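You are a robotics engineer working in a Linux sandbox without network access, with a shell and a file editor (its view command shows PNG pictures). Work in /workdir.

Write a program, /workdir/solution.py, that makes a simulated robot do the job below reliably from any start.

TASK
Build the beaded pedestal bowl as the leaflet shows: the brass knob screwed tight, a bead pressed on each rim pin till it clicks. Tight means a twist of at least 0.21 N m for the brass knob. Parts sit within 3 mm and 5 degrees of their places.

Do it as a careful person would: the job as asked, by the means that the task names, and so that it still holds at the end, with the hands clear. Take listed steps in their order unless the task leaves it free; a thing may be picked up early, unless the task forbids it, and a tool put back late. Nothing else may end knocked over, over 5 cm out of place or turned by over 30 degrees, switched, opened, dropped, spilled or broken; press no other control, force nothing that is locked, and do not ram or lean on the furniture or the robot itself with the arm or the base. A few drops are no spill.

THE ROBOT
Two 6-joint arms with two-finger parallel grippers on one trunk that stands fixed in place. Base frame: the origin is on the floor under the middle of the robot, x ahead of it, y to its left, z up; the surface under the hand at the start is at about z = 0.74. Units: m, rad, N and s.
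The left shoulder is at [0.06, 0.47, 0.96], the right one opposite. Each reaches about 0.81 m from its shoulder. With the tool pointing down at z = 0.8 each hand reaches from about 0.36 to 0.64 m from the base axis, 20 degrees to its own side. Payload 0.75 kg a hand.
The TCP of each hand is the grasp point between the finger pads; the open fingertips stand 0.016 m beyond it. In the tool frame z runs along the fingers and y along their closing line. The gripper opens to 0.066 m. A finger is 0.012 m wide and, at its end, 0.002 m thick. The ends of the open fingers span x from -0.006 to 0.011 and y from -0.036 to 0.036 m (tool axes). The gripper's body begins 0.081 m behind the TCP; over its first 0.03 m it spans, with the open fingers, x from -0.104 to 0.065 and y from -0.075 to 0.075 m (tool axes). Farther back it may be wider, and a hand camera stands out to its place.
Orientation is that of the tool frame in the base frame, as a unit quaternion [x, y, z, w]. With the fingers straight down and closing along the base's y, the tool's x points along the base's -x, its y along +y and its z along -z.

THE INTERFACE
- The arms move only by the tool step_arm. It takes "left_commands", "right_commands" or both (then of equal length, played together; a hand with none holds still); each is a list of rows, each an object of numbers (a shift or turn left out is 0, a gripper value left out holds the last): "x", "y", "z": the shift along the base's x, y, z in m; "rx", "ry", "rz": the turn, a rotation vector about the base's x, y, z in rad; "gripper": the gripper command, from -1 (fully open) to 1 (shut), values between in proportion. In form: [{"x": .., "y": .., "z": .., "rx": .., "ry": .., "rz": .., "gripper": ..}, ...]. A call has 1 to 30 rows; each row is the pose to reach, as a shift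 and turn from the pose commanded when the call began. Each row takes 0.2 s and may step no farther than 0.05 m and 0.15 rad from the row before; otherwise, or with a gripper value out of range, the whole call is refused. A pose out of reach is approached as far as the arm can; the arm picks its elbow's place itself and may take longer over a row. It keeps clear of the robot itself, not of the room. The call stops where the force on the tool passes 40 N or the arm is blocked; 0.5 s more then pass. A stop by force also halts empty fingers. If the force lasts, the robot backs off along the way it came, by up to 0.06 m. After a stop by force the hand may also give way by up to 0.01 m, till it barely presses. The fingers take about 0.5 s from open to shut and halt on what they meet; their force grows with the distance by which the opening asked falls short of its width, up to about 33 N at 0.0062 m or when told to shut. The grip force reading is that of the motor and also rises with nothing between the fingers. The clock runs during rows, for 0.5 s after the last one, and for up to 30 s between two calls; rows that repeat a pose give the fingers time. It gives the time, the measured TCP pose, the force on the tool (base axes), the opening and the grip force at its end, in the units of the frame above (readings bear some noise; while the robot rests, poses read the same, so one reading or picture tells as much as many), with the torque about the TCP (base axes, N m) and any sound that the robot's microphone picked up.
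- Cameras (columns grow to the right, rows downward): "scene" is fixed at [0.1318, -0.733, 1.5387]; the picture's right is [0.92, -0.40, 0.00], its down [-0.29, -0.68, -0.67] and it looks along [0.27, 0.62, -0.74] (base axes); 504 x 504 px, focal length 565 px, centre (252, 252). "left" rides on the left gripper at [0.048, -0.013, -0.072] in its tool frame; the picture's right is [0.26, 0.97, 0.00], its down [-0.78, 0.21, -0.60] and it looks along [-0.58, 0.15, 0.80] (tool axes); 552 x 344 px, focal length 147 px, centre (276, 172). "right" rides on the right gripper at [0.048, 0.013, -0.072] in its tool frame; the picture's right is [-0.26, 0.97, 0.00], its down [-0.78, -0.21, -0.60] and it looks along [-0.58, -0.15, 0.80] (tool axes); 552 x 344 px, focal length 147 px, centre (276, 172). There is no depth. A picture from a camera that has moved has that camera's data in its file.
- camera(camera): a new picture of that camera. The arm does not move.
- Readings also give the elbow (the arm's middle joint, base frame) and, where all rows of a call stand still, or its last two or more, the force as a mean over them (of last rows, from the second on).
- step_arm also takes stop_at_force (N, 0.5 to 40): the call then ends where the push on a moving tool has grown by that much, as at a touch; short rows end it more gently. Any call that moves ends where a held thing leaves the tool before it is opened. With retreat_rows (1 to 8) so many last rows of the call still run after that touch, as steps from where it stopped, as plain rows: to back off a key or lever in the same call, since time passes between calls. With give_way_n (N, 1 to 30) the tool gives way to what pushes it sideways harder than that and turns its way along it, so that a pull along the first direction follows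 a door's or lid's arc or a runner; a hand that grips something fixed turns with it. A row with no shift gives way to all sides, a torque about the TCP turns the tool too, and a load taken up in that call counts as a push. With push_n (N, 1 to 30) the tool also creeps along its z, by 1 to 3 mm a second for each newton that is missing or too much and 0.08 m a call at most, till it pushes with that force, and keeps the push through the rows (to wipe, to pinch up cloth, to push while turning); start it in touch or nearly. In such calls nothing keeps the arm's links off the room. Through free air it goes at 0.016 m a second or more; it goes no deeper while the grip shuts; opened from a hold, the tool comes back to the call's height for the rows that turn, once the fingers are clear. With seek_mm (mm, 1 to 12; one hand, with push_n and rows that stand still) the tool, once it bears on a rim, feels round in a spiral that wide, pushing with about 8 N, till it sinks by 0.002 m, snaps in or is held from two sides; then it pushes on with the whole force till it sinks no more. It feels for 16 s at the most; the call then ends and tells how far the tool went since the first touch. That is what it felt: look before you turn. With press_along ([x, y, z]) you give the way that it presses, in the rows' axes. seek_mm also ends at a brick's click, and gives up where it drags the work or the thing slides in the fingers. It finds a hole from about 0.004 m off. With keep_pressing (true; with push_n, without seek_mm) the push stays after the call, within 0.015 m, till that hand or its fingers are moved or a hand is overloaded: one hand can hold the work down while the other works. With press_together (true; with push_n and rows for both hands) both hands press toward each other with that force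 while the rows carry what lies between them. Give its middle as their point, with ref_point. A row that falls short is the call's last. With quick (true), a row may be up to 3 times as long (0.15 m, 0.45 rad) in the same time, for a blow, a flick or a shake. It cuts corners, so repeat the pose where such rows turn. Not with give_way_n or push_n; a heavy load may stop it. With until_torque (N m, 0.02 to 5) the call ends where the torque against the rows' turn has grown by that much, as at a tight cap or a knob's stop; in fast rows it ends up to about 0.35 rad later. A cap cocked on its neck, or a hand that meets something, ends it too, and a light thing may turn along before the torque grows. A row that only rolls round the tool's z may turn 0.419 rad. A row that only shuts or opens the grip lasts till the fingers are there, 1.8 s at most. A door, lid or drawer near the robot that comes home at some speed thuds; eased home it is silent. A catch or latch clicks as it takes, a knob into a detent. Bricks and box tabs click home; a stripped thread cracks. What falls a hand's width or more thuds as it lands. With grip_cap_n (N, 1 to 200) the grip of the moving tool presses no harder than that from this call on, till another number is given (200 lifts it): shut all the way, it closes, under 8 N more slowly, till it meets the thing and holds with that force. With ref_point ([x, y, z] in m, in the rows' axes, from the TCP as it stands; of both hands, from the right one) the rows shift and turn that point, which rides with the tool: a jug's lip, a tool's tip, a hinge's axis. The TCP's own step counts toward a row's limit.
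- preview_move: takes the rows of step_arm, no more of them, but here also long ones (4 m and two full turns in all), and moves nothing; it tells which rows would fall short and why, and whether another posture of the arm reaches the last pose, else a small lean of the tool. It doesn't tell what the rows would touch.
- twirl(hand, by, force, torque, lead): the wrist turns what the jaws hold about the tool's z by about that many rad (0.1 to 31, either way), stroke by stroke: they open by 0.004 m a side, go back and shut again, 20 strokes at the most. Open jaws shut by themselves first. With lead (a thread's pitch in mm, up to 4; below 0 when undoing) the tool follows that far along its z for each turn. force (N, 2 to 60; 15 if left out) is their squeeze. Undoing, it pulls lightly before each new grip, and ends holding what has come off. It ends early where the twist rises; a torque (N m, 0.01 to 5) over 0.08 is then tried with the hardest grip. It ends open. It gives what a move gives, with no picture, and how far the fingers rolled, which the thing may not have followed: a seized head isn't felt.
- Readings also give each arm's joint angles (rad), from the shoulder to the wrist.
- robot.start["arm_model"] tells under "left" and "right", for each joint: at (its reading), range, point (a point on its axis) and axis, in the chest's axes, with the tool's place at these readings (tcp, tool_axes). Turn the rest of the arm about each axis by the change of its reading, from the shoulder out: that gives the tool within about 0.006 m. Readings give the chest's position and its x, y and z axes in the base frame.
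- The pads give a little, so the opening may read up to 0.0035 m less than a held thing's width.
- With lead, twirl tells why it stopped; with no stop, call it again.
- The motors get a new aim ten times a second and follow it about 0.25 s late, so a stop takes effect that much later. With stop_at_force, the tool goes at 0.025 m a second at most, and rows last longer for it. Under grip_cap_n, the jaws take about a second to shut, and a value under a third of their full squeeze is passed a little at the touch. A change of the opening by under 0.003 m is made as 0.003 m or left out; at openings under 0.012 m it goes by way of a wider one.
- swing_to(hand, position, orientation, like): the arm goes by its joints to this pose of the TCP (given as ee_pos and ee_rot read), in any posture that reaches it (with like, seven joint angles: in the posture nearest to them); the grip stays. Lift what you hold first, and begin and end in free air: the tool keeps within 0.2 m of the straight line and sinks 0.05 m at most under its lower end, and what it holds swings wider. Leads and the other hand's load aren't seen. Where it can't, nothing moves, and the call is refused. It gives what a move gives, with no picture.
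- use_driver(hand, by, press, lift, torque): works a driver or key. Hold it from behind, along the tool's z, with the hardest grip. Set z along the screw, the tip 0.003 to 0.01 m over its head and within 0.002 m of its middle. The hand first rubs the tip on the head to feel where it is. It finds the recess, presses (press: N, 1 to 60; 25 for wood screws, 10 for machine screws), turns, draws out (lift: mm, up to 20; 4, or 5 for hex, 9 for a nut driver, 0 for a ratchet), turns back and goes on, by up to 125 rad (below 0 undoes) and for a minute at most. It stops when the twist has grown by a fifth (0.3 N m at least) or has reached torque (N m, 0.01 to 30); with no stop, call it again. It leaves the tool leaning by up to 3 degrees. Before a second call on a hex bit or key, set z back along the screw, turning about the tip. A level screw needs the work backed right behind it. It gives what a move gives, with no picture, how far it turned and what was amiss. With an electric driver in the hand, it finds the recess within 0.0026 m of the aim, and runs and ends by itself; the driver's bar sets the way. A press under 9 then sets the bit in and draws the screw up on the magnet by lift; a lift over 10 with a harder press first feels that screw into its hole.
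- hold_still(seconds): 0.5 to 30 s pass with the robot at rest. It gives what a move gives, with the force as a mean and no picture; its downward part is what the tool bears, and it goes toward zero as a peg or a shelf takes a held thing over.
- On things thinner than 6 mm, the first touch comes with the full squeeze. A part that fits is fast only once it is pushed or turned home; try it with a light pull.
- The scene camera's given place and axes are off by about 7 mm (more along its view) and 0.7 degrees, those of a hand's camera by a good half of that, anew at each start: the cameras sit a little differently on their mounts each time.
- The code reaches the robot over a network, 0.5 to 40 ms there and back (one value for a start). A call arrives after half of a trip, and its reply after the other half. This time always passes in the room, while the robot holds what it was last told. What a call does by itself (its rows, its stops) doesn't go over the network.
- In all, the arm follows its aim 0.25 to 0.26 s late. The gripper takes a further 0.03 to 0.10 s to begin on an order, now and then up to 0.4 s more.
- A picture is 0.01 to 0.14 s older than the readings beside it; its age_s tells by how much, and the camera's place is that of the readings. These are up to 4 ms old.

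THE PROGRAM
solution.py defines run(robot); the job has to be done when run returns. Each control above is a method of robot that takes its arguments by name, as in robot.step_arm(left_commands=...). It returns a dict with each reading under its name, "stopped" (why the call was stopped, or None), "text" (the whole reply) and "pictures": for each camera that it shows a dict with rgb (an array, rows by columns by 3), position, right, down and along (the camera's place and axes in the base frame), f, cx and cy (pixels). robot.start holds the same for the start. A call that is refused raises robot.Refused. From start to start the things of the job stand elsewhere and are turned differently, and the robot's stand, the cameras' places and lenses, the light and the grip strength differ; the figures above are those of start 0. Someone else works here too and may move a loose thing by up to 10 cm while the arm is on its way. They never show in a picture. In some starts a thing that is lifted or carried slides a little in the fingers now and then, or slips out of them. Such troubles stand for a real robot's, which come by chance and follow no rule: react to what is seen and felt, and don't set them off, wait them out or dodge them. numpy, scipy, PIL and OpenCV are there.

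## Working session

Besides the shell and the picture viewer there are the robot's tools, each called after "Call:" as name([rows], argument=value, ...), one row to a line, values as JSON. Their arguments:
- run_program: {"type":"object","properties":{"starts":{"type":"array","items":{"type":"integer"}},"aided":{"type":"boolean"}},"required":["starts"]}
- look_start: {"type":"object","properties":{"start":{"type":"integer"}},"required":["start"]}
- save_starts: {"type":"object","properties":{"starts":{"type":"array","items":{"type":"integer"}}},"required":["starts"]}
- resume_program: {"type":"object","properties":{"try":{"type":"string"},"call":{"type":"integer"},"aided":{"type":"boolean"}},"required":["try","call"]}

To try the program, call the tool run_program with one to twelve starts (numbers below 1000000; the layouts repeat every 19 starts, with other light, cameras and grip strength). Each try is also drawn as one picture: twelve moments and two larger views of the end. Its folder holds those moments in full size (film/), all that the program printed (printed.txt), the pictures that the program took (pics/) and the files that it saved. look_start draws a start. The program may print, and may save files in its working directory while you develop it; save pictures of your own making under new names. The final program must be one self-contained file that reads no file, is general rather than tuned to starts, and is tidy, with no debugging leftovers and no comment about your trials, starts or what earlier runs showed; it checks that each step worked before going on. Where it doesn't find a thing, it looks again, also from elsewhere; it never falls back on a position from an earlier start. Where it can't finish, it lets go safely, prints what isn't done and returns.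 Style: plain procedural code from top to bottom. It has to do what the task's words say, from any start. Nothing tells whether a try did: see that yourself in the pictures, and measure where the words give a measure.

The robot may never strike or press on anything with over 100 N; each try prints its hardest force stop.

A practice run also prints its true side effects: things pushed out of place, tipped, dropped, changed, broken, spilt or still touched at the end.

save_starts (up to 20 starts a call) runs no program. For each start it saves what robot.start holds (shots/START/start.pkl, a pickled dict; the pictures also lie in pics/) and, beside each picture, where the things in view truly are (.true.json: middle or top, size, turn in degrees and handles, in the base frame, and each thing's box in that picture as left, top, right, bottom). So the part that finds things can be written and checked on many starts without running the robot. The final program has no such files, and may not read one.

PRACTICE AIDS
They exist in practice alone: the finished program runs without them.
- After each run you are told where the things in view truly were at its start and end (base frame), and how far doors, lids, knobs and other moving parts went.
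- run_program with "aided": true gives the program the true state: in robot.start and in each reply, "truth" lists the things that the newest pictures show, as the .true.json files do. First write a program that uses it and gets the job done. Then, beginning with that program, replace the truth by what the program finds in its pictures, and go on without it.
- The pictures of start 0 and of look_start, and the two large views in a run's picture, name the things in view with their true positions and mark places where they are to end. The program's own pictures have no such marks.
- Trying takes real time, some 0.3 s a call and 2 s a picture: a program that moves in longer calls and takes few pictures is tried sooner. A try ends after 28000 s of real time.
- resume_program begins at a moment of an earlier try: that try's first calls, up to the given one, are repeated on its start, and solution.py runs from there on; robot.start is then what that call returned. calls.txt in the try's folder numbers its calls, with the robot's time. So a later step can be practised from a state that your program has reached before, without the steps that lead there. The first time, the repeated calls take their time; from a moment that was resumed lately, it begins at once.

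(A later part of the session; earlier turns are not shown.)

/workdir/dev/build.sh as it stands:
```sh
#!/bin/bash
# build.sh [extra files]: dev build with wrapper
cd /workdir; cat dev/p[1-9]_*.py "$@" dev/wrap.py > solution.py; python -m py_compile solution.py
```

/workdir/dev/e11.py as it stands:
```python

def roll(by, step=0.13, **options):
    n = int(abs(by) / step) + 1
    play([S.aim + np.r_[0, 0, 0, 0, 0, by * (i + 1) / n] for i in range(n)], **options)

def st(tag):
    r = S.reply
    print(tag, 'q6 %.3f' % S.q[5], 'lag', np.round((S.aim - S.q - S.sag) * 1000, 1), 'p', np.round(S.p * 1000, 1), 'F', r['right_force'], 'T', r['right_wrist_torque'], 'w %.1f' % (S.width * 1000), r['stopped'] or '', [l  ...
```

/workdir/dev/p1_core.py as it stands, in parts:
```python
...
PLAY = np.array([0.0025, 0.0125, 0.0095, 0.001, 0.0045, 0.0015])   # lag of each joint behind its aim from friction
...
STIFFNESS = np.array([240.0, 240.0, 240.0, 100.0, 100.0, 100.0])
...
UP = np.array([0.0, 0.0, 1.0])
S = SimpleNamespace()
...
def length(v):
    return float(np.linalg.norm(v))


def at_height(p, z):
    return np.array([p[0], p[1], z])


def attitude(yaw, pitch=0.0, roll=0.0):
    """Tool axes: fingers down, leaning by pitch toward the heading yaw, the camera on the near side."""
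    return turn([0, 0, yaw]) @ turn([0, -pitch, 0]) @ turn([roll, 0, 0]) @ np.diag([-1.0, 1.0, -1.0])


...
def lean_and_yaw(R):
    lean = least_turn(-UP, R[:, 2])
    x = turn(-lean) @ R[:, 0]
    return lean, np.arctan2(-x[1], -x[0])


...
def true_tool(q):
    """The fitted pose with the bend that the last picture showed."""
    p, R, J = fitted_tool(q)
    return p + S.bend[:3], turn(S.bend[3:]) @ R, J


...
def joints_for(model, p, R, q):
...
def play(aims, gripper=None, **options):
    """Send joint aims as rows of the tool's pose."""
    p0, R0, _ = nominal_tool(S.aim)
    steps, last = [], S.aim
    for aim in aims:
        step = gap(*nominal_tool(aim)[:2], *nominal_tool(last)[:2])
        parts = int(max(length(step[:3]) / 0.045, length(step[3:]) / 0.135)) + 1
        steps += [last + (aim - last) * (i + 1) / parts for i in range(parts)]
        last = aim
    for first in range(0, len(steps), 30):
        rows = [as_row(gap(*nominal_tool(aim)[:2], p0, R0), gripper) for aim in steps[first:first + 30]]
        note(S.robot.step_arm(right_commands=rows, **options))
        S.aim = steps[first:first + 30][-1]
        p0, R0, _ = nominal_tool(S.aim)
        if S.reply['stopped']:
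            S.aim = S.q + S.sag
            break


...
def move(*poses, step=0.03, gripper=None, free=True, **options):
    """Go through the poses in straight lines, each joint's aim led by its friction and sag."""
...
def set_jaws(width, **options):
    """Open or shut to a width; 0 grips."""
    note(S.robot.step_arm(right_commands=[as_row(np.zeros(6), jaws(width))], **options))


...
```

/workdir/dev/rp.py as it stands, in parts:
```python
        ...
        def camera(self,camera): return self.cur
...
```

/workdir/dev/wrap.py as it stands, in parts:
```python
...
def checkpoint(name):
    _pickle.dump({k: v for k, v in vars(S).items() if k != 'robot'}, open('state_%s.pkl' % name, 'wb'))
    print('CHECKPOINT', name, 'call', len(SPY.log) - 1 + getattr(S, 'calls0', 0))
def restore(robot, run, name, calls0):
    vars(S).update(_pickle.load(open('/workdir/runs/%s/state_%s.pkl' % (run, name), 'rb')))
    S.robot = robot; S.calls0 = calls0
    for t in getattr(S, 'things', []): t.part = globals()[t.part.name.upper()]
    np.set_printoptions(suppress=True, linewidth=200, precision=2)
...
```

Call:
resume_program(try="013_start6", call=117, aided=true)

```text
start 6: the program ran to its end; ended at 233 s after 67 calls; force stops 0; side effects: pb knob is still touched; picture: runs/015_start6/film.png
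truly, at the start (base frame, m): marble plinth middle [0.453, -0.147, 0.801], turned -90.0 degrees; flared foot middle [0.318, -0.022, 0.772], turned -90.0 degrees; wooden collar middle [0.303, -0.117, 0.759], turned -90.0 degrees; fluted dish middle [0.453, 0.108, 0.781], turned -90.0 degrees; brass knob middle [0.303, -0.197, 0.756], turned -90.0 degrees; rim bead middle [0.313, -0.287, 0.766], turned -90.0 degrees; rim bead middle [0.313, -0.339, 0.766], turned -90.0 degrees; rim bead middle [0.313, -0.391, 0.766], turned -90.0 degrees; rim bead middle [0.313, -0.443, 0.766], turned -90.0 degrees; rim bead middle [0.383, -0.287, 0.766], turned -90.0 degrees; rim bead middle [0.383, -0.339, 0.766], turned -90.0 degrees; rim bead middle [0.383, -0.391, 0.766], turned -90.0 degrees; rim bead middle [0.383, -0.443, 0.766], turned -90.0 degrees; rim bead middle [0.453, -0.287, 0.766], turned -90.0 degrees; rim bead middle [0.453, -0.339, 0.766], turned -90.0 degrees; rim bead middle [0.453, -0.391, 0.766], turned -90.0 degrees
truly, at the end (base frame, m): marble plinth middle [0.452, -0.149, 0.802], turned 9.0 degrees; flared foot middle [0.452, -0.148, 0.79], turned 9.0 degrees; wooden collar middle [0.452, -0.148, 0.829], turned 9.0 degrees; fluted dish middle [0.452, -0.148, 0.878], turned 9.0 degrees; brass knob middle [0.452, -0.149, 0.86], turned -6.0 degrees; rim bead middle [0.313, -0.287, 0.766], turned -90.0 degrees; rim bead middle [0.313, -0.339, 0.766], turned -90.0 degrees; rim bead middle [0.313, -0.391, 0.766], turned -90.0 degrees; rim bead middle [0.313, -0.443, 0.766], turned -90.0 degrees; rim bead middle [0.383, -0.287, 0.766], turned -90.0 degrees; rim bead middle [0.383, -0.339, 0.766], turned -90.0 degrees; rim bead middle [0.383, -0.391,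 0.766], turned -90.0 degrees; rim bead middle [0.383, -0.443, 0.766], turned -90.0 degrees; rim bead middle [0.453, -0.287, 0.766], turned -90.0 degrees; rim bead middle [0.453, -0.339, 0.766], turned -90.0 degrees; rim bead middle [0.453, -0.391, 0.766], turned -90.0 degrees
.9, -0.1, -3.5] T [0.06, -0.08, 0.03] w 26.7  []
     plinth [ 454 -148  802] y111.0 t0 | foot [ 454 -148  791] y112.0 t0 | collar [ 455 -147  830] y111.0 t0 | dish [ 455 -147  878] y113.0 t0 | knob [ 454 -147  861] y3.0 t0
turn q6 1.103 lag [ -0.6 -13.1  -5.4  -0.9  -2.7   3.9] p [ 50.6  -0.8 123.6] F [-1.6, -1.0, -3.7] T [0.19, -0.14, -0.01] w 26.7  []
     plinth [ 453 -149  802] y53.0 t1 | foot [ 453 -150  791] y54.0 t1 | collar [ 454 -150  830] y54.0 t1 | dish [ 454 -149  878] y54.0 t1 | knob [ 454 -149  861] y-60.0 t1
turn q6 2.203 lag [ -2.3 -12.7  -5.7  -0.6  -3.    4. ] p [ 49.9  -0.3 123.7] F [-1.4, -1.7, -3.6] T [0.23, -0.11, 0.01] w 26.7  []
     plinth [ 452 -149  802] y9.0 t1 | foot [ 452 -149  791] y9.0 t1 | collar [ 452 -150  830] y9.0 t1 | dish [ 453 -149  878] y10.0 t1 | knob [ 453 -149  861] y-123.0 t1
settle miss [ 0.1 -0.1 -0.1  1.1  1.5  1.9] tcp [ 50.3   0.2 122.9] w 39.7 F [1.8, 0.5, 2.5]  #48
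back q6 -2.196 lag [ 3.1 12.2  9.7 -2.2 -4.8  3.7] p [ 50.3   0.2 122.9] F [1.8, 0.5, 2.5] T [-0.07, 0.16, 0.0] w 39.7  []
CHECKPOINT k2 call 166
turn q6 -1.100 lag [  6.4  12.3   4.6   0.7 -10.2   7.6] p [ 49.8  -3.2 121.5] F [-6.3, -6.2, 4.0] T [0.08, -0.22, 0.08] w 26.9  []
     plinth [ 452 -149  802] y9.0 t0 | foot [ 452 -149  790] y9.0 t0 | collar [ 452 -149  829] y9.0 t0 | dish [ 452 -148  878] y9.0 t0 | knob [ 452 -149  860] y178.0 t0
turn q6 -0.002 lag [ 2.9 12.7  2.1 -0.7 -9.8  9.8] p [ 48.1  -2.1 121. ] F [-0.6, -1.0, 8.2] T [-0.2, 0.17, 0.01] w 26.7  []
     plinth [ 452 -149  802] y9.0 t0 | foot [ 452 -149  790] y9.0 t0 | collar [ 452 -149  829] y9.0 t0 | dish [ 452 -148  878] y9.0 t0 | knob [ 452 -149  860] y117.0 t0
turn q6 1.101 lag [ 0.3 12.5  1.2 -0.4 -3.3  6.4] p [ 48.   -0.6 120.6] F [-2.8, -1.6, 2.6] T [0.09, 0.2, 0.05] w 26.7  []
     plinth [ 452 -149  801] y9.0 t0 | foot [ 452 -148  790] y9.0 t0 | collar [ 452 -149  829] y9.0 t0 | dish [ 452 -148  878] y9.0 t0 | knob [ 452 -149  860] y55.0 t0
turn q6 2.208 lag [-0.2 12.2  1.3  2.6  3.5 -0.4] p [ 49.2   0.1 120.5] F [1.8, 1.5, 3.3] T [-0.04, 0.23, 0.01] w 26.7  []
     plinth [ 452 -149  801] y8.0 t0 | foot [ 452 -148  790] y9.0 t0 | collar [ 452 -149  829] y9.0 t0 | dish [ 452 -148  878] y9.0 t0 | knob [ 452 -149  860] y-8.0 t0
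settle miss [ 0.2  0.1 -0.7  0.9 -1.3 -0.2] tcp [ 50.5   0.4 122.3] w 39.7 F [3.0, 1.7, 1.9]  #66
back q6 -2.194 lag [ 2.6  8.4  8.5 -0.9 -2.1  1.4] p [ 50.5   0.4 122.3] F [3.0, 1.7, 1.9] T [-0.07, 0.17, -0.04] w 39.7  []
CHECKPOINT k3 call 184
```

```bash
cd /workdir; cat runs/015_start6/printed.txt | cut -c1-190 | sed 's/plinth/P/; s/| foot.*| dish/D/' | head -40
```

```text
start q6 -2.246 lag [-2.6  8.4 15.1 -2.9 -9.   2.1] p [ 49.9   0.9 126. ] F [1.2, 1.2, 0.7] T [-0.06, 0.14, -0.02] w 26.9  []
    start P [ 453 -147  801] y-90.0 t0 D [ 453 -148  878] y-88.0 t0 | knob [ 453 -147  863] y-90.0 t0
down q6 -2.246 lag [-2.6 14.5 10.  -2.9 -7.7  2.1] p [ 49.7   0.7 125.1] F [1.8, 1.3, 8.5] T [-0.03, 0.18, 0.02] w 26.9  []
turn q6 -1.148 lag [-3.3 13.1 11.7 -2.7 -6.1  4. ] p [ 50.1   1.4 124.9] F [-2.0, -2.0, 3.6] T [0.06, 0.22, 0.02] w 26.9  []
     P [ 453 -147  801] y-90.0 t0 D [ 453 -148  878] y-88.0 t0 | knob [ 453 -147  862] y-153.0 t0
turn q6 -0.052 lag [-2.7 12.8 11.7 -1.4 -4.9  7.7] p [ 50.7   1.1 124.8] F [3.0, 2.0, 4.3] T [0.05, 0.3, 0.01] w 26.9  []
     P [ 453 -147  801] y-90.0 t0 D [ 453 -148  878] y-88.0 t0 | knob [ 453 -147  861] y144.0 t0
turn q6 1.047 lag [-1.8 12.8 10.6 -1.  -4.1  8.6] p [ 50.8   0.4 124.4] F [0.3, -0.9, 5.2] T [0.25, -0.02, 0.03] w 26.9  []
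     P [ 453 -147  801] y-90.0 t0 D [ 453 -148  878] y-88.0 t0 | knob [ 453 -147  861] y81.0 t0
turn q6 2.150 lag [-2.  12.  11.6 -0.8 -7.8  5.9] p [ 50.3   0.2 124.3] F [-5.6, -4.3, 2.6] T [0.2, -0.13, 0.02] w 26.9  []
     P [ 453 -147  801] y-90.0 t0 D [ 453 -148  878] y-88.0 t0 | knob [ 453 -147  861] y18.0 t0
settle miss [-0.3  0.3  0.2 -0.6  1.4  2.1] tcp [ 50.    0.6 123.2] w 39.8 F [-1.9, -0.2, -3.6]  #18
back q6 -2.197 lag [ -2.9 -13.   -8.2   0.7   2.7  -0.5] p [ 50.    0.6 123.2] F [-1.9, -0.2, -3.6] T [0.08, -0.16, 0.03] w 39.8  []
CHECKPOINT k0 call 136
turn q6 -1.101 lag [ -4.1 -13.3  -6.6  -1.   -4.3   3.9] p [ 48.8   0.7 123.5] F [-3.4, -3.4, -4.5] T [0.24, -0.2, -0.03] w 26.9  []
     P [ 451 -147  802] y-93.0 t0 D [ 452 -148  878] y-91.0 t0 | knob [ 452 -147  861] y-44.0 t0
turn q6 0.000 lag [ -1.  -13.1  -6.6  -0.6  -4.4   2.6] p [ 49.9  -0.7 123.6] F [-5.1, -5.1, -2.7] T [0.23, -0.11, -0.03] w 26.9  []
     P [ 452 -149  802] y-153.0 t0 D [ 452 -149  878] y-151.0 t0 | knob [ 452 -148  861] y-107.0 t0
turn q6 1.100 lag [ -2.6 -12.7  -6.2  -1.   -2.3   2.9] p [ 49.7   0.3 123.9] F [-0.2, 0.5, -1.4] T [0.18, -0.14, 0.05] w 26.9  []
     P [ 452 -148  802] y-156.0 t1 D [ 452 -148  878] y-155.0 t1 | knob [ 452 -148  861] y-170.0 t1
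turn q6 2.201 lag [ -2.  -12.3  -6.6  -0.8  -0.5   1.8] p [ 50.    0.2 124. ] F [-0.6, -0.6, -2.7] T [0.13, -0.03, -0.01] w 26.7  []
     P [ 452 -148  802] y174.0 t0 D [ 452 -148  878] y176.0 t0 | knob [ 453 -148  861] y128.0 t0
settle miss [-0.4 -0.3 -0.6 -3.   3.5 -4.1] tcp [ 49.9   0.  122.4] w 39.7 F [-0.1, -0.9, -4.2]  #33
back q6 -2.192 lag [ -2.4 -14.1  -8.2  -0.9   1.7  -1.3] p [ 49.9   0.  122.4] F [-0.1, -0.9, -4.2] T [0.15, -0.1, -0.01] w 39.7  []
CHECKPOINT k1 call 151
turn q6 -1.107 lag [ -0.9 -13.3  -5.3  -0.9  -2.5  13.9] p [ 50.5  -0.5 123.6] F [0.7, 0.4, -2.8] T [0.11, -0.23, 0.05] w 26.7  []
     P [ 452 -148  802] y174.0 t1 D [ 453 -147  878] y176.0 t1 | knob [ 453 -148  861] y66.0 t1
turn q6 -0.002 lag [ -0.5 -13.1  -5.3  -2.9   0.5   8.7] p [ 50.9  -0.1 123.7] F [-0.9, -0.1, -3.5] T [0.06, -0.08, 0.03] w 26.7  []
     P [ 454 -148  802] y111.0 t0 D [ 455 -147  878] y113.0 t0 | knob [ 454 -147  861] y3.0 t0
turn q6 1.103 lag [ -0.6 -13.1  -5.4  -0.9  -2.7   3.9] p [ 50.6  -0.8 123.6] F [-1.6, -1.0, -3.7] T [0.19, -0.14, -0.01] w 26.7  []
     P [ 453 -149  802] y53.0 t1 D [ 454 -149  878] y54.0 t1 | knob [ 454 -149  861] y-60.0 t1
turn q6 2.203 lag [ -2.3 -12.7  -5.7  -0.6  -3.    4. ] p [ 49.9  -0.3 123.7] F [-1.4, -1.7, -3.6] T [0.23, -0.11, 0.01] w 26.7  []
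     P [ 452 -149  802] y9.0 t1 D [ 453 -149  878] y10.0 t1 | knob [ 453 -149  861] y-123.0 t1
settle miss [ 0.1 -0.1 -0.1  1.1  1.5  1.9] tcp [ 50.3   0.2 122.9] w 39.7 F [1.8, 0.5, 2.5]  #48
back q6 -2.196 lag [ 3.1 12.2  9.7 -2.2 -4.8  3.7] p [ 50.3   0.2 122.9] F [1.8, 0.5, 2.5] T [-0.07, 0.16, 0.0] w 39.7  []
CHECKPOINT k2 call 166
turn q6 -1.100 lag [  6.4  12.3   4.6   0.7 -10.2   7.6] p [ 49.8  -3.2 121.5] F [-6.3, -6.2, 4.0] T [0.08, -0.22, 0.08] w 26.9  []
     P [ 452 -149  802] y9.0 t0 D [ 452 -148  878] y9.0 t0 | knob [ 452 -149  860] y178.0 t0
turn q6 -0.002 lag [ 2.9 12.7  2.1 -0.7 -9.8  9.8] p [ 48.1  -2.1 121. ] F [-0.6, -1.0, 8.2] T [-0.2, 0.17, 0.01] w 26.7  []
     P [ 452 -149  802] y9.0 t0 D [ 452 -148  878] y9.0 t0 | knob [ 452 -149  860] y117.0 t0
```

```bash
cd /workdir
cat > dev/e13.py <<'EOF'
def truth(tag):
    r = S.robot.camera(camera='scene')
    print('   ', tag, ' | '.join('%s %s y%s t%s' % (t['name'].split()[-1], np.round(np.array(t['centre']) * 1000).astype(int), t['yaw'], t['tilt']) for t in r['truth'] if t['name'].split()[-1] in ('plinth', 'dish', 'knob')))
def lead_for(force):
    torque = true_tool(S.q)[2][:3].T @ force
    return torque / STIFFNESS + PLAY * np.clip(torque / (STIFFNESS * PLAY), -1, 1)
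def upright_at(z):
    return joints_for(true_tool, at_height(S.plinth.p, z), attitude(lean_and_yaw(S.R)[1]), S.q)
def run(robot):
    restore(robot, '013_start6', 'knob', 117)
    t, Rt = S.p.copy(), S.R.copy(); st('start'); truth('start')
    move((t - 0.002 * UP, Rt), step=0.002, free=False); st('down')
    for stroke in range(8):
        q = upright_at(S.p[2]) + S.sag
        lead = lead_for(-12 * UP)
        play([q + 0.5 * lead, q + lead]); st('push')
        tight = False
        while S.q[5] < 2.2 and not tight:
            roll(0.6 if stroke > 2 else 2.3, until_torque=0.12); st('turn')
            tight = S.reply['stopped'] or S.aim[5] - S.q[5] > 0.03
        truth('')
        if tight: break
        play([upright_at(S.p[2]) + S.sag]); st('ease')
        set_jaws(0.04); z = S.p[2]
        q = upright_at(z + 0.003) + S.sag; q[5] = -2.4
        play([q]); st('back')
        move((at_height(S.plinth.p, z), attitude(lean_and_yaw(S.R)[1]))); st('down'); set_jaws(0); st('shut')
        checkpoint('k%d' % stroke)
    checkpoint('snug')
    for k in range(10):
        roll(0.02); st('tight')
        if abs(S.reply['right_wrist_torque'][2]) > 0.4: break
    truth('')
EOF
dev/build.sh dev/e11.py dev/e13.py
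```

```text
(no output)
```

Call:
resume_program(try="013_start6", call=117, aided=true)

```text
start 6: the program ran to its end; ended at 178 s after 27 calls; force stops 0; side effects: pb knob is still touched; picture: runs/016_start6/film.png
truly, at the start (base frame, m): marble plinth middle [0.453, -0.147, 0.801], turned -90.0 degrees; flared foot middle [0.318, -0.022, 0.772], turned -90.0 degrees; wooden collar middle [0.303, -0.117, 0.759], turned -90.0 degrees; fluted dish middle [0.453, 0.108, 0.781], turned -90.0 degrees; brass knob middle [0.303, -0.197, 0.756], turned -90.0 degrees; rim bead middle [0.313, -0.287, 0.766], turned -90.0 degrees; rim bead middle [0.313, -0.339, 0.766], turned -90.0 degrees; rim bead middle [0.313, -0.391, 0.766], turned -90.0 degrees; rim bead middle [0.313, -0.443, 0.766], turned -90.0 degrees; rim bead middle [0.383, -0.287, 0.766], turned -90.0 degrees; rim bead middle [0.383, -0.339, 0.766], turned -90.0 degrees; rim bead middle [0.383, -0.391, 0.766], turned -90.0 degrees; rim bead middle [0.383, -0.443, 0.766], turned -90.0 degrees; rim bead middle [0.453, -0.287, 0.766], turned -90.0 degrees; rim bead middle [0.453, -0.339, 0.766], turned -90.0 degrees; rim bead middle [0.453, -0.391, 0.766], turned -90.0 degrees
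truly, at the end (base frame, m): marble plinth middle [0.452, -0.148, 0.801], turned -90.0 degrees; flared foot middle [0.452, -0.148, 0.79], turned -90.0 degrees; wooden collar middle [0.452, -0.147, 0.829], turned -90.0 degrees; fluted dish middle [0.453, -0.148, 0.877], turned -88.0 degrees; brass knob middle [0.452, -0.148, 0.86], turned 54.0 degrees; rim bead middle [0.313, -0.287, 0.766], turned -90.0 degrees; rim bead middle [0.313, -0.339, 0.766], turned -90.0 degrees; rim bead middle [0.313, -0.391, 0.766], turned -90.0 degrees; rim bead middle [0.313, -0.443, 0.766], turned -90.0 degrees; rim bead middle [0.383, -0.287, 0.766], turned -90.0 degrees; rim bead middle [0.383, -0.339, 0.766], turned -90.0 degrees; rim bead middle [0.383, -0.391, 0.766], turned -90.0 degrees; rim bead middle [0.383, -0.443, 0.766], turned -90.0 degrees; rim bead middle [0.453, -0.287, 0.766], turned -90.0 degrees; rim bead middle [0.453, -0.339, 0.766], turned -90.0 degrees; rim bead middle [0.453, -0.391, 0.766], turned -90.0 degrees
.3  1.  -1.  -5.1] p [ 49.6   0.6 121. ] F [2.3, 1.5, -1.4] T [-0.08, 0.09, -0.03] w 39.7  []
down q6 -2.396 lag [ -3.3 -14.1  13.3   0.7 -10.2  -1.7] p [ 49.7   0.7 121.1] F [3.1, 3.1, -1.3] T [-0.07, 0.05, 0.0] w 39.7  []
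shut q6 -2.398 lag [ -2.8 -13.9  12.7   0.7  -8.8   0.1] p [ 49.9   0.5 121. ] F [7.2, 6.0, -0.5] T [-0.12, 0.16, 0.0] w 26.7  []
CHECKPOINT k0 call 128
push q6 -2.393 lag [-0.4 33.9 27.1 -0.1 -3.5 -5.2] p [ 50.1   0.5 119.9] F [4.1, 3.0, 17.5] T [-0.06, 0.15, -0.06] w 26.9  []
turn q6 -0.105 lag [-1.4 31.1 25.9  1.4 -2.7  6.6] p [ 49.8   0.3 118.2] F [2.8, 1.6, 15.3] T [-0.03, 0.12, 0.01] w 26.7  []
turn q6 2.197 lag [-0.9 30.5 22.5 -0.2  2.3  4.7] p [ 49.5   0.2 116.9] F [2.3, 1.4, 14.1] T [0.13, -0.04, 0.03] w 26.7  []
turn q6 3.053 lag [   1.3   30.3   22.3   -5.5    2.2 1448.4] p [ 49.5   0.2 116.8] F [3.2, 2.9, 13.1] T [-0.17, 0.01, 0.09] w 26.7  []
     plinth [ 452 -148  801] y-90.0 t0 | dish [ 453 -148  877] y-88.0 t0 | knob [ 452 -148  860] y56.0 t0
CHECKPOINT snug call 133
tight q6 3.054 lag [   4.4   30.1   22.2  -12.7    2.3 1467.5] p [ 49.6  -0.  116.7] F [2.0, 1.6, 14.0] T [-0.14, 0.01, 0.05] w 26.7  []
tight q6 3.054 lag [   5.6   30.1   22.2  -15.6    2.2 1487.5] p [ 49.6  -0.1 116.6] F [-0.5, 1.7, 14.0] T [-0.06, -0.09, 0.05] w 26.7  []
tight q6 3.060 lag [   8.4   30.2   22.2  -22.5    2.2 1501.6] p [ 49.8  -0.2 116.7] F [-0.3, 1.9, 12.8] T [-0.09, -0.1, 0.01] w 26.7  []
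tight q6 3.058 lag [   9.6   30.1   22.2  -24.8    2.1 1523.6] p [ 49.8  -0.3 116.7] F [0.1, 1.3, 14.4] T [-0.04, -0.1, 0.0] w 26.7  []
tight q6 3.056 lag [  12.9   30.    22.1  -33.7    2.1 1545.6] p [ 49.8  -0.3 116.7] F [2.5, 3.6, 13.1] T [-0.13, -0.09, 0.05] w 26.7  []
tight q6 3.056 lag [  13.7   30.4   20.8  -36.4    2.4 1565.5] p [ 49.6  -0.4 116.6] F [2.8, 3.0, 14.6] T [-0.15, -0.04, 0.02] w 26.7  []
tight q6 3.056 lag [  17.    30.2   20.8  -43.7    2.4 1585.5] p [ 49.8  -0.6 116.5] F [0.1, 1.3, 13.8] T [-0.1, -0.17, 0.09] w 26.7  []
tight q6 3.056 lag [  17.    30.1   20.7  -43.7    2.5 1605.5] p [ 49.8  -0.6 116.4] F [0.0, 2.9, 14.5] T [-0.1, -0.14, 0.06] w 26.7  []
tight q6 3.056 lag [  20.3   29.2   21.1  -52.3    2.3 1625.5] p [ 49.8  -0.6 116.2] F [0.4, 3.3, 15.0] T [-0.1, -0.16, 0.06] w 26.7  []
tight q6 3.056 lag [  20.3   29.2   21.1  -52.6    2.2 1645.5] p [ 49.8  -0.6 116.1] F [0.3, 3.1, 13.9] T [-0.13, -0.14, 0.04] w 26.7  []
     plinth [ 452 -148  801] y-90.0 t0 | dish [ 453 -148  877] y-88.0 t0 | knob [ 452 -148  860] y54.0 t0
```

```bash
cd /workdir; cat runs/016_start6/printed.txt | cut -c1-190 | head -70
```

```text
start q6 -2.246 lag [-2.6  8.4 15.1 -2.9 -9.   2.1] p [ 49.9   0.9 126. ] F [1.2, 1.2, 0.7] T [-0.06, 0.14, -0.02] w 26.9  []
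    start plinth [ 453 -147  801] y-90.0 t0 | dish [ 453 -148  878] y-88.0 t0 | knob [ 453 -147  863] y-90.0 t0
down q6 -2.246 lag [-2.6 14.5 10.  -2.9 -7.7  2.1] p [ 49.7   0.7 125.1] F [1.9, 1.3, 8.5] T [-0.03, 0.18, 0.02] w 26.9  []
push q6 -2.248 lag [-1.5 33.9 23.1 -0.6  0.2  0.7] p [ 49.4   0.8 123. ] F [3.4, 3.8, 15.6] T [0.04, 0.0, -0.02] w 26.9  []
turn q6 0.042 lag [-0.9 28.9 25.7 -0.5  2.2 10.5] p [ 50.3   0.9 121.2] F [8.7, 7.8, 15.2] T [-0.18, 0.07, 0.08] w 26.7  []
turn q6 2.351 lag [-0.6 28.7 23.8  1.4  0.5  1.4] p [ 49.8  -0.2 120.5] F [1.7, 0.1, 13.6] T [0.16, -0.11, 0.0] w 26.7  []
     plinth [ 453 -147  801] y-90.0 t0 | dish [ 453 -148  877] y-88.0 t0 | knob [ 453 -147  861] y6.0 t0
ease q6 2.349 lag [ -0.9  -3.2   6.1   2.7 -10.6  -0.2] p [ 49.9  -0.1 120.6] F [3.3, 3.0, 3.2] T [-0.21, 0.21, -0.02] w 26.7  []
back q6 -2.395 lag [-1.5 -5.9  1.3  1.  -1.  -5.1] p [ 49.6   0.6 121. ] F [2.3, 1.5, -1.4] T [-0.08, 0.09, -0.03] w 39.7  []
down q6 -2.396 lag [ -3.3 -14.1  13.3   0.7 -10.2  -1.7] p [ 49.7   0.7 121.1] F [3.1, 3.1, -1.3] T [-0.07, 0.05, 0.0] w 39.7  []
shut q6 -2.398 lag [ -2.8 -13.9  12.7   0.7  -8.8   0.1] p [ 49.9   0.5 121. ] F [7.2, 6.0, -0.5] T [-0.12, 0.16, 0.0] w 26.7  []
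CHECKPOINT k0 call 128
push q6 -2.393 lag [-0.4 33.9 27.1 -0.1 -3.5 -5.2] p [ 50.1   0.5 119.9] F [4.1, 3.0, 17.5] T [-0.06, 0.15, -0.06] w 26.9  []
turn q6 -0.105 lag [-1.4 31.1 25.9  1.4 -2.7  6.6] p [ 49.8   0.3 118.2] F [2.8, 1.6, 15.3] T [-0.03, 0.12, 0.01] w 26.7  []
turn q6 2.197 lag [-0.9 30.5 22.5 -0.2  2.3  4.7] p [ 49.5   0.2 116.9] F [2.3, 1.4, 14.1] T [0.13, -0.04, 0.03] w 26.7  []
turn q6 3.053 lag [   1.3   30.3   22.3   -5.5    2.2 1448.4] p [ 49.5   0.2 116.8] F [3.2, 2.9, 13.1] T [-0.17, 0.01, 0.09] w 26.7  []
     plinth [ 452 -148  801] y-90.0 t0 | dish [ 453 -148  877] y-88.0 t0 | knob [ 452 -148  860] y56.0 t0
CHECKPOINT snug call 133
tight q6 3.054 lag [   4.4   30.1   22.2  -12.7    2.3 1467.5] p [ 49.6  -0.  116.7] F [2.0, 1.6, 14.0] T [-0.14, 0.01, 0.05] w 26.7  []
tight q6 3.054 lag [   5.6   30.1   22.2  -15.6    2.2 1487.5] p [ 49.6  -0.1 116.6] F [-0.5, 1.7, 14.0] T [-0.06, -0.09, 0.05] w 26.7  []
tight q6 3.060 lag [   8.4   30.2   22.2  -22.5    2.2 1501.6] p [ 49.8  -0.2 116.7] F [-0.3, 1.9, 12.8] T [-0.09, -0.1, 0.01] w 26.7  []
tight q6 3.058 lag [   9.6   30.1   22.2  -24.8    2.1 1523.6] p [ 49.8  -0.3 116.7] F [0.1, 1.3, 14.4] T [-0.04, -0.1, 0.0] w 26.7  []
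tight q6 3.056 lag [  12.9   30.    22.1  -33.7    2.1 1545.6] p [ 49.8  -0.3 116.7] F [2.5, 3.6, 13.1] T [-0.13, -0.09, 0.05] w 26.7  []
tight q6 3.056 lag [  13.7   30.4   20.8  -36.4    2.4 1565.5] p [ 49.6  -0.4 116.6] F [2.8, 3.0, 14.6] T [-0.15, -0.04, 0.02] w 26.7  []
tight q6 3.056 lag [  17.    30.2   20.8  -43.7    2.4 1585.5] p [ 49.8  -0.6 116.5] F [0.1, 1.3, 13.8] T [-0.1, -0.17, 0.09] w 26.7  []
tight q6 3.056 lag [  17.    30.1   20.7  -43.7    2.5 1605.5] p [ 49.8  -0.6 116.4] F [0.0, 2.9, 14.5] T [-0.1, -0.14, 0.06] w 26.7  []
tight q6 3.056 lag [  20.3   29.2   21.1  -52.3    2.3 1625.5] p [ 49.8  -0.6 116.2] F [0.4, 3.3, 15.0] T [-0.1, -0.16, 0.06] w 26.7  []
tight q6 3.056 lag [  20.3   29.2   21.1  -52.6    2.2 1645.5] p [ 49.8  -0.6 116.1] F [0.3, 3.1, 13.9] T [-0.13, -0.14, 0.04] w 26.7  []
     plinth [ 452 -148  801] y-90.0 t0 | dish [ 453 -148  877] y-88.0 t0 | knob [ 452 -148  860] y54.0 t0
```

```bash
cd /workdir
python - <<'EOF'
s=open('dev/e13.py').read()
s=s[:s.index('def run(robot)')]+'''def run(robot):
    restore(robot, '013_start6', 'knob', 117)
    t, Rt = S.p.copy(), S.R.copy(); st('start'); truth('start')
    move((t - 0.002 * UP, Rt), step=0.002, free=False); st('down')
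    for stroke in range(8):
        q = upright_at(S.p[2]) + S.sag
        lead = lead_for(-7 * UP)
        play([q + lead]); st('push')
        tight = False
        while S.q[5] < 2.2 and not tight:
            roll(min(2.4 - S.q[5], 1.0 if stroke > 1 else 5), until_torque=0.12); st('turn')
            tight = S.reply['stopped'] or S.aim[5] - S.q[5] > 0.03
        truth('')
        if tight: break
        set_jaws(0.04)
        q = upright_at(0.128) + S.sag; q[5] = -2.4
        q1 = upright_at(0.128) + S.sag
        play([q1, q]); st('back')
        move((at_height(S.plinth.p, 0.124), attitude(lean_and_yaw(S.R)[1]))); st('down'); set_jaws(0); st('shut')
        checkpoint('k%d' % stroke)
    checkpoint('snug')
    for k in range(10):
        roll(0.02); st('tight')
        if abs(S.reply['right_wrist_torque'][2]) > 0.4: break
    truth('')
'''
open('dev/e13.py','w').write(s)
EOF
dev/build.sh dev/e11.py dev/e13.py
```

```text
(no output)
```

Call:
resume_program(try="013_start6", call=117, aided=true)

```text
start 6: the program ran to its end; ended at 189 s after 27 calls; force stops 0; side effects: none; picture: runs/017_start6/film.png
truly, at the start (base frame, m): marble plinth middle [0.453, -0.147, 0.801], turned -90.0 degrees; flared foot middle [0.318, -0.022, 0.772], turned -90.0 degrees; wooden collar middle [0.303, -0.117, 0.759], turned -90.0 degrees; fluted dish middle [0.453, 0.108, 0.781], turned -90.0 degrees; brass knob middle [0.303, -0.197, 0.756], turned -90.0 degrees; rim bead middle [0.313, -0.287, 0.766], turned -90.0 degrees; rim bead middle [0.313, -0.339, 0.766], turned -90.0 degrees; rim bead middle [0.313, -0.391, 0.766], turned -90.0 degrees; rim bead middle [0.313, -0.443, 0.766], turned -90.0 degrees; rim bead middle [0.383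, -0.287, 0.766], turned -90.0 degrees; rim bead middle [0.383, -0.339, 0.766], turned -90.0 degrees; rim bead middle [0.383, -0.391, 0.766], turned -90.0 degrees; rim bead middle [0.383, -0.443, 0.766], turned -90.0 degrees; rim bead middle [0.453, -0.287, 0.766], turned -90.0 degrees; rim bead middle [0.453, -0.339, 0.766], turned -90.0 degrees; rim bead middle [0.453, -0.391, 0.766], turned -90.0 degrees
truly, at the end (base frame, m): marble plinth middle [0.453, -0.147, 0.801], turned -90.0 degrees; flared foot middle [0.453, -0.147, 0.79], turned -90.0 degrees; wooden collar middle [0.452, -0.147, 0.829], turned -90.0 degrees; fluted dish middle [0.453, -0.147, 0.878], turned -88.0 degrees; brass knob middle [0.453, -0.147, 0.86], turned -179.0 degrees; rim bead middle [0.313, -0.287, 0.766], turned -90.0 degrees; rim bead middle [0.313, -0.339, 0.766], turned -90.0 degrees; rim bead middle [0.313, -0.391, 0.766], turned -90.0 degrees; rim bead middle [0.313, -0.443, 0.766], turned -90.0 degrees; rim bead middle [0.383, -0.287, 0.766], turned -90.0 degrees; rim bead middle [0.383, -0.339, 0.766], turned -90.0 degrees; rim bead middle [0.383, -0.391, 0.766], turned -90.0 degrees; rim bead middle [0.383, -0.443, 0.766], turned -90.0 degrees; rim bead middle [0.453, -0.287, 0.766], turned -90.0 degrees; rim bead middle [0.453, -0.339, 0.766], turned -90.0 degrees; rim bead middle [0.453, -0.391, 0.766], turned -90.0 degrees
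.  126.8] F [2.1, 1.6, 0.3] T [-0.18, 0.08, 0.0] w 39.8  []
shut q6 -2.396 lag [-1.8 -3.3 12.7  1.9 -7.5 -1.7] p [ 51.    0.4 126.3] F [5.0, 5.3, 6.0] T [-0.19, 0.11, -0.02] w 26.9  []
CHECKPOINT k0 call 127
push q6 -2.396 lag [ 0.7 25.5 19.6 -0.1  0.5 -0.2] p [ 51.1   0.6 126.2] F [2.0, 2.3, 12.9] T [-0.08, 0.04, -0.01] w 26.9  []
turn q6 2.393 lag [-1.9 22.6 18.2 -0.4  2.   6.8] p [ 49.9   1.3 124.4] F [2.2, 1.4, 9.3] T [0.14, -0.04, 0.03] w 26.7  []
     plinth [ 453 -147  801] y-90.0 t0 | dish [ 453 -147  877] y-88.0 t0 | knob [ 453 -147  860] y93.0 t0
back q6 -2.393 lag [-2.2 -5.6  3.1  0.8  1.4 -6.9] p [ 50.2   1.6 126. ] F [0.8, 1.4, -0.7] T [0.09, -0.09, 0.0] w 39.7  []
down q6 -2.395 lag [ -3.7 -13.2   9.1   0.5  -3.4  -1.4] p [ 49.7   1.1 123.3] F [7.8, 6.3, -0.6] T [-0.09, 0.13, -0.02] w 39.7  []
shut q6 -2.396 lag [ -2.6 -12.6   7.5   0.6  -3.3  -0.4] p [ 49.7   0.4 123.2] F [6.7, 6.7, 0.5] T [-0.14, 0.07, 0.01] w 26.6  []
CHECKPOINT k1 call 135
push q6 -2.396 lag [-0.7 27.8 15.4 -0.2 -0.3 -0.7] p [ 49.7   0.4 123.1] F [-1.7, -0.4, 11.6] T [-0.08, -0.1, 0.0] w 26.6  []
turn q6 -1.408 lag [-0.7 26.6 15.7 -1.3 -0.  11.1] p [ 49.7   0.6 122.5] F [-0.5, 0.1, 11.5] T [-0.07, -0.02, 0.09] w 26.7  []
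turn q6 -0.405 lag [ 0.2 25.9 15.5 -1.9  1.2  8.1] p [ 50.1   0.4 122.2] F [-2.4, -1.5, 10.3] T [0.07, -0.24, 0.04] w 26.7  []
turn q6 0.597 lag [-0.8 24.8 15.6 -0.2  2.6  6.4] p [ 50.1   0.5 121.6] F [0.8, 1.1, 11.0] T [0.04, -0.12, 0.07] w 26.7  []
turn q6 1.593 lag [-0.4 24.6 15.7 -0.4  1.  10. ] p [ 49.9   0.2 121.6] F [-1.5, -1.5, 10.6] T [0.05, -0.24, 0.02] w 26.7  []
turn q6 2.400 lag [-0.6 24.7 14.5 -0.   2.8 10. ] p [ 49.8   0.2 121.3] F [4.4, 3.8, 14.4] T [-0.14, 0.1, 0.03] w 26.7  []
     plinth [ 453 -147  801] y-90.0 t0 | dish [ 453 -147  877] y-88.0 t0 | knob [ 453 -147  860] y-179.0 t0
Traceback (most recent call last):
  File "solution.py", line 977, in run
    _inner_run(SPY)
    ~~~~~~~~~~^^^^^
  File "solution.py", line 942, in run
    play([q1, q]); st('back')
    ~~~~^^^^^^^^^
  File "solution.py", line 308, in play
    note(S.robot.step_arm(right_commands=rows, **options))
         ~~~~~~~~~~~~~~~~^^^^^^^^^^^^^^^^^^^^^^^^^^^^^^^^
  File "solution.py", line 967, in call
    r = f(**kw)
Refused: row 2 steps farther than a row can; nothing moved
```

```bash
cd /workdir; d=$(ls -d runs/* | tail -1); echo $d; cat $d/printed.txt | cut -c1-170 | head -50
```

```text
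runs/017_start6
start q6 -2.246 lag [-2.6  8.4 15.1 -2.9 -9.   2.1] p [ 49.9   0.9 126. ] F [1.2, 1.2, 0.7] T [-0.06, 0.14, -0.02] w 26.9  []
    start plinth [ 453 -147  801] y-90.0 t0 | dish [ 453 -148  878] y-88.0 t0 | knob [ 453 -147  863] y-90.0 t0
down q6 -2.246 lag [-2.6 14.5 10.  -2.9 -7.7  2.1] p [ 49.7   0.7 125.1] F [1.8, 1.3, 8.5] T [-0.03, 0.18, 0.02] w 26.9  []
push q6 -2.246 lag [-1.3 25.1 19.4 -0.4 -4.6 -1.3] p [ 49.7   0.7 124.8] F [2.3, 1.4, 15.2] T [-0.02, 0.14, 0.0] w 26.9  []
turn q6 2.389 lag [-0.4 25.  16.4  1.6 -1.5  9.6] p [ 50.   -0.2 123.9] F [2.3, 1.6, 14.4] T [0.02, 0.0, 0.01] w 26.9  []
     plinth [ 453 -147  801] y-90.0 t0 | dish [ 453 -148  877] y-88.0 t0 | knob [ 453 -147  861] y4.0 t0
back q6 -2.395 lag [-1.5 -4.1  4.4  2.5 -5.8 -5.4] p [ 49.9   0.5 127.1] F [-3.9, -3.1, -1.0] T [0.13, -0.12, 0.01] w 39.8  []
down q6 -2.396 lag [ -3.3  -4.1  15.9   2.  -11.8  -1.9] p [ 50.6   1.  126.8] F [2.1, 1.6, 0.3] T [-0.18, 0.08, 0.0] w 39.8  []
shut q6 -2.396 lag [-1.8 -3.3 12.7  1.9 -7.5 -1.7] p [ 51.    0.4 126.3] F [5.0, 5.3, 6.0] T [-0.19, 0.11, -0.02] w 26.9  []
CHECKPOINT k0 call 127
push q6 -2.396 lag [ 0.7 25.5 19.6 -0.1  0.5 -0.2] p [ 51.1   0.6 126.2] F [2.0, 2.3, 12.9] T [-0.08, 0.04, -0.01] w 26.9  []
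turn q6 2.393 lag [-1.9 22.6 18.2 -0.4  2.   6.8] p [ 49.9   1.3 124.4] F [2.2, 1.4, 9.3] T [0.14, -0.04, 0.03] w 26.7  []
     plinth [ 453 -147  801] y-90.0 t0 | dish [ 453 -147  877] y-88.0 t0 | knob [ 453 -147  860] y93.0 t0
back q6 -2.393 lag [-2.2 -5.6  3.1  0.8  1.4 -6.9] p [ 50.2   1.6 126. ] F [0.8, 1.4, -0.7] T [0.09, -0.09, 0.0] w 39.7  []
down q6 -2.395 lag [ -3.7 -13.2   9.1   0.5  -3.4  -1.4] p [ 49.7   1.1 123.3] F [7.8, 6.3, -0.6] T [-0.09, 0.13, -0.02] w 39.7  []
shut q6 -2.396 lag [ -2.6 -12.6   7.5   0.6  -3.3  -0.4] p [ 49.7   0.4 123.2] F [6.7, 6.7, 0.5] T [-0.14, 0.07, 0.01] w 26.6  []
CHECKPOINT k1 call 135
push q6 -2.396 lag [-0.7 27.8 15.4 -0.2 -0.3 -0.7] p [ 49.7   0.4 123.1] F [-1.7, -0.4, 11.6] T [-0.08, -0.1, 0.0] w 26.6  []
turn q6 -1.408 lag [-0.7 26.6 15.7 -1.3 -0.  11.1] p [ 49.7   0.6 122.5] F [-0.5, 0.1, 11.5] T [-0.07, -0.02, 0.09] w 26.7  []
turn q6 -0.405 lag [ 0.2 25.9 15.5 -1.9  1.2  8.1] p [ 50.1   0.4 122.2] F [-2.4, -1.5, 10.3] T [0.07, -0.24, 0.04] w 26.7  []
turn q6 0.597 lag [-0.8 24.8 15.6 -0.2  2.6  6.4] p [ 50.1   0.5 121.6] F [0.8, 1.1, 11.0] T [0.04, -0.12, 0.07] w 26.7  []
turn q6 1.593 lag [-0.4 24.6 15.7 -0.4  1.  10. ] p [ 49.9   0.2 121.6] F [-1.5, -1.5, 10.6] T [0.05, -0.24, 0.02] w 26.7  []
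turn q6 2.400 lag [-0.6 24.7 14.5 -0.   2.8 10. ] p [ 49.8   0.2 121.3] F [4.4, 3.8, 14.4] T [-0.14, 0.1, 0.03] w 26.7  []
     plinth [ 453 -147  801] y-90.0 t0 | dish [ 453 -147  877] y-88.0 t0 | knob [ 453 -147  860] y-179.0 t0
Traceback (most recent call last):
  File "solution.py", line 977, in run
    _inner_run(SPY)
    ~~~~~~~~~~^^^^^
  File "solution.py", line 942, in run
    play([q1, q]); st('back')
    ~~~~^^^^^^^^^
  File "solution.py", line 308, in play
    note(S.robot.step_arm(right_commands=rows, **options))
         ~~~~~~~~~~~~~~~~^^^^^^^^^^^^^^^^^^^^^^^^^^^^^^^^
  File "solution.py", line 967, in call
    r = f(**kw)
Refused: row 2 steps farther than a row can; nothing moved
```

```bash
cd /workdir; python - <<'EOF'
s=open('dev/p1_core.py').read()
s=s.replace("parts = int(max(length(step[:3]) / 0.045, length(step[3:]) / 0.135)) + 1","parts = int(max(length(step[:3]) / 0.045, length(step[3:]) / 0.135, abs(aim[5] - last[5]) / 0.135)) + 1")
open('dev/p1_core.py','w').write(s)
s=open('dev/e13.py').read()
s=s.replace("""    restore(robot, '013_start6', 'knob', 117)
    t, Rt = S.p.copy(), S.R.copy(); st('start'); truth('start')
    move((t - 0.002 * UP, Rt), step=0.002, free=False); st('down')
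    for stroke in range(8):""","""    restore(robot, '017_start6', 'k1', 135)
    for stroke in range(2, 10):""").replace("1.0 if stroke > 1 else 5","1.6 if stroke > 2 else 5")
s=s.replace("st('back')\n","\n").replace("st('down'); set_jaws(0); st('shut')","set_jaws(0)").replace("; st('push')","")
open('dev/e13.py','w').write(s)
EOF
dev/build.sh dev/e11.py dev/e13.py
```

```text
(no output)
```

Call:
resume_program(try="017_start6", call=135, aided=true)

```text
start 6: the program ran to its end; ended at 303 s after 65 calls; force stops 0; side effects: pb knob is still touched; picture: runs/018_start6/film.png
truly, at the start (base frame, m): marble plinth middle [0.453, -0.147, 0.801], turned -90.0 degrees; flared foot middle [0.318, -0.022, 0.772], turned -90.0 degrees; wooden collar middle [0.303, -0.117, 0.759], turned -90.0 degrees; fluted dish middle [0.453, 0.108, 0.781], turned -90.0 degrees; brass knob middle [0.303, -0.197, 0.756], turned -90.0 degrees; rim bead middle [0.313, -0.287, 0.766], turned -90.0 degrees; rim bead middle [0.313, -0.339, 0.766], turned -90.0 degrees; rim bead middle [0.313, -0.391, 0.766], turned -90.0 degrees; rim bead middle [0.313, -0.443, 0.766], turned -90.0 degrees; rim bead middle [0.383, -0.287, 0.766], turned -90.0 degrees; rim bead middle [0.383, -0.339, 0.766], turned -90.0 degrees; rim bead middle [0.383, -0.391, 0.766], turned -90.0 degrees; rim bead middle [0.383, -0.443, 0.766], turned -90.0 degrees; rim bead middle [0.453, -0.287, 0.766], turned -90.0 degrees; rim bead middle [0.453, -0.339, 0.766], turned -90.0 degrees; rim bead middle [0.453, -0.391, 0.766], turned -90.0 degrees
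truly, at the end (base frame, m): marble plinth middle [0.452, -0.148, 0.801], turned -91.0 degrees; flared foot middle [0.452, -0.147, 0.79], turned -90.0 degrees; wooden collar middle [0.452, -0.148, 0.829], turned -91.0 degrees; fluted dish middle [0.452, -0.148, 0.877], turned -89.0 degrees; brass knob middle [0.452, -0.148, 0.856], turned -72.0 degrees; rim bead middle [0.313, -0.287, 0.766], turned -90.0 degrees; rim bead middle [0.313, -0.339, 0.766], turned -90.0 degrees; rim bead middle [0.313, -0.391, 0.766], turned -90.0 degrees; rim bead middle [0.313, -0.443, 0.766], turned -90.0 degrees; rim bead middle [0.383, -0.287, 0.766], turned -90.0 degrees; rim bead middle [0.383, -0.339, 0.766], turned -90.0 degrees; rim bead middle [0.383, -0.391, 0.766], turned -90.0 degrees; rim bead middle [0.383, -0.443, 0.766], turned -90.0 degrees; rim bead middle [0.453, -0.287, 0.766], turned -90.0 degrees; rim bead middle [0.453, -0.339, 0.766], turned -90.0 degrees; rim bead middle [0.453, -0.391, 0.766], turned -90.0 degrees
  857] y92.0 t0
CHECKPOINT k5 call 174
turn q6 -0.796 lag [-0.9 27.2 11.9 -0.4  1.1 -1.3] p [ 49.2  -0.  120.4] F [-1.9, -1.9, 10.3] T [0.18, -0.11, 0.01] w 26.7  []
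turn q6 0.799 lag [-1.6 26.  12.1  1.2  3.   3.8] p [ 49.4   0.1 119.9] F [4.3, 3.2, 12.9] T [-0.08, 0.13, 0.07] w 26.7  []
turn q6 2.396 lag [-1.  27.4 10.  -0.2  4.2  6.8] p [ 49.1  -0.1 120. ] F [-2.4, -2.4, 8.6] T [0.11, -0.22, 0.04] w 26.7  []
     plinth [ 452 -148  801] y-90.0 t0 | dish [ 452 -148  877] y-88.0 t0 | knob [ 452 -148  857] y-179.0 t0
CHECKPOINT k6 call 184
turn q6 -0.801 lag [ 0.6 28.1 10.6 -0.4  2.1  6.9] p [ 49.5  -0.7 122.9] F [-1.7, -0.9, 14.4] T [0.02, -0.05, 0.04] w 26.9  []
turn q6 0.801 lag [-1.5 27.5 10.5 -1.5  2.3  4.8] p [ 48.7   0.1 122.6] F [1.6, 2.7, 12.5] T [-0.16, 0.08, 0.06] w 26.9  []
turn q6 2.072 lag [-0. -0.  0. -0.  0.  0.] p [ 49.2   0.8 121.7] F [2.4, 2.7, 1.8] T [-0.16, 0.17, -0.17] w 26.9 stopped in row 11 (right hand): the torque grew by the amount asked; the commanded pose is now the measured one []
     plinth [ 452 -148  801] y-90.0 t0 | dish [ 452 -148  877] y-89.0 t0 | knob [ 452 -148  856] y-67.0 t0
CHECKPOINT snug call 189
tight q6 2.072 lag [-0.1  0.2 -0.1 -0.  -0.1 20. ] p [ 49.2   0.8 121.7] F [-2.2, -1.0, -0.5] T [0.24, -0.15, -0.11] w 26.9  []
tight q6 2.072 lag [-0. -0.  0. -0.  0. 40.] p [ 49.2   0.8 121.7] F [2.9, 1.8, 1.7] T [-0.19, 0.26, 0.15] w 26.9  []
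tight q6 2.077 lag [-0.1  0.2 -0.1  0.  -0.1 55.1] p [ 49.2   0.9 121.7] F [-4.0, -3.5, 0.6] T [0.1, -0.25, 0.24] w 26.9  []
tight q6 2.096 lag [ 0. -0. -0.  0. -0. 56.] p [ 49.2   0.8 121.7] F [3.6, 1.7, 2.3] T [-0.09, 0.22, 0.19] w 26.9  []
tight q6 2.121 lag [-0.1  0.2 -0.1  0.2 -0.2 51.3] p [ 49.1   0.8 121.7] F [-4.4, -4.1, 0.8] T [0.1, -0.21, 0.3] w 26.9  []
tight q6 2.136 lag [-0.1  0.  -0.2  0.1 -0.2 56.2] p [ 49.1   0.8 121.6] F [3.3, 0.9, 1.2] T [-0.12, 0.16, 0.27] w 26.9  []
tight q6 2.157 lag [-0.2 -0.   0.1  0.1  0.  55.1] p [ 49.2   0.9 121.7] F [2.2, 1.8, 3.1] T [-0.12, 0.15, 0.29] w 26.9  []
tight q6 2.175 lag [-0.2  0.1 -0.1  0.2 -0.2 57.3] p [ 49.1   0.9 121.7] F [-4.2, -4.2, -0.3] T [0.11, -0.17, 0.29] w 26.9  []
tight q6 2.196 lag [-0.1 -0.  -0.1  0.  -0.3 55.9] p [ 49.1   0.8 121.6] F [2.7, 1.1, 1.5] T [-0.11, 0.19, 0.31] w 26.9  []
tight q6 2.213 lag [-0.2  0.  -0.3 -0.2  1.5 59.1] p [ 49.3   1.1 121.6] F [5.2, 4.3, 5.9] T [-0.15, 0.2, 0.27] w 26.9  []
     plinth [ 452 -148  801] y-91.0 t0 | dish [ 452 -148  877] y-89.0 t0 | knob [ 452 -148  856] y-72.0 t0
```

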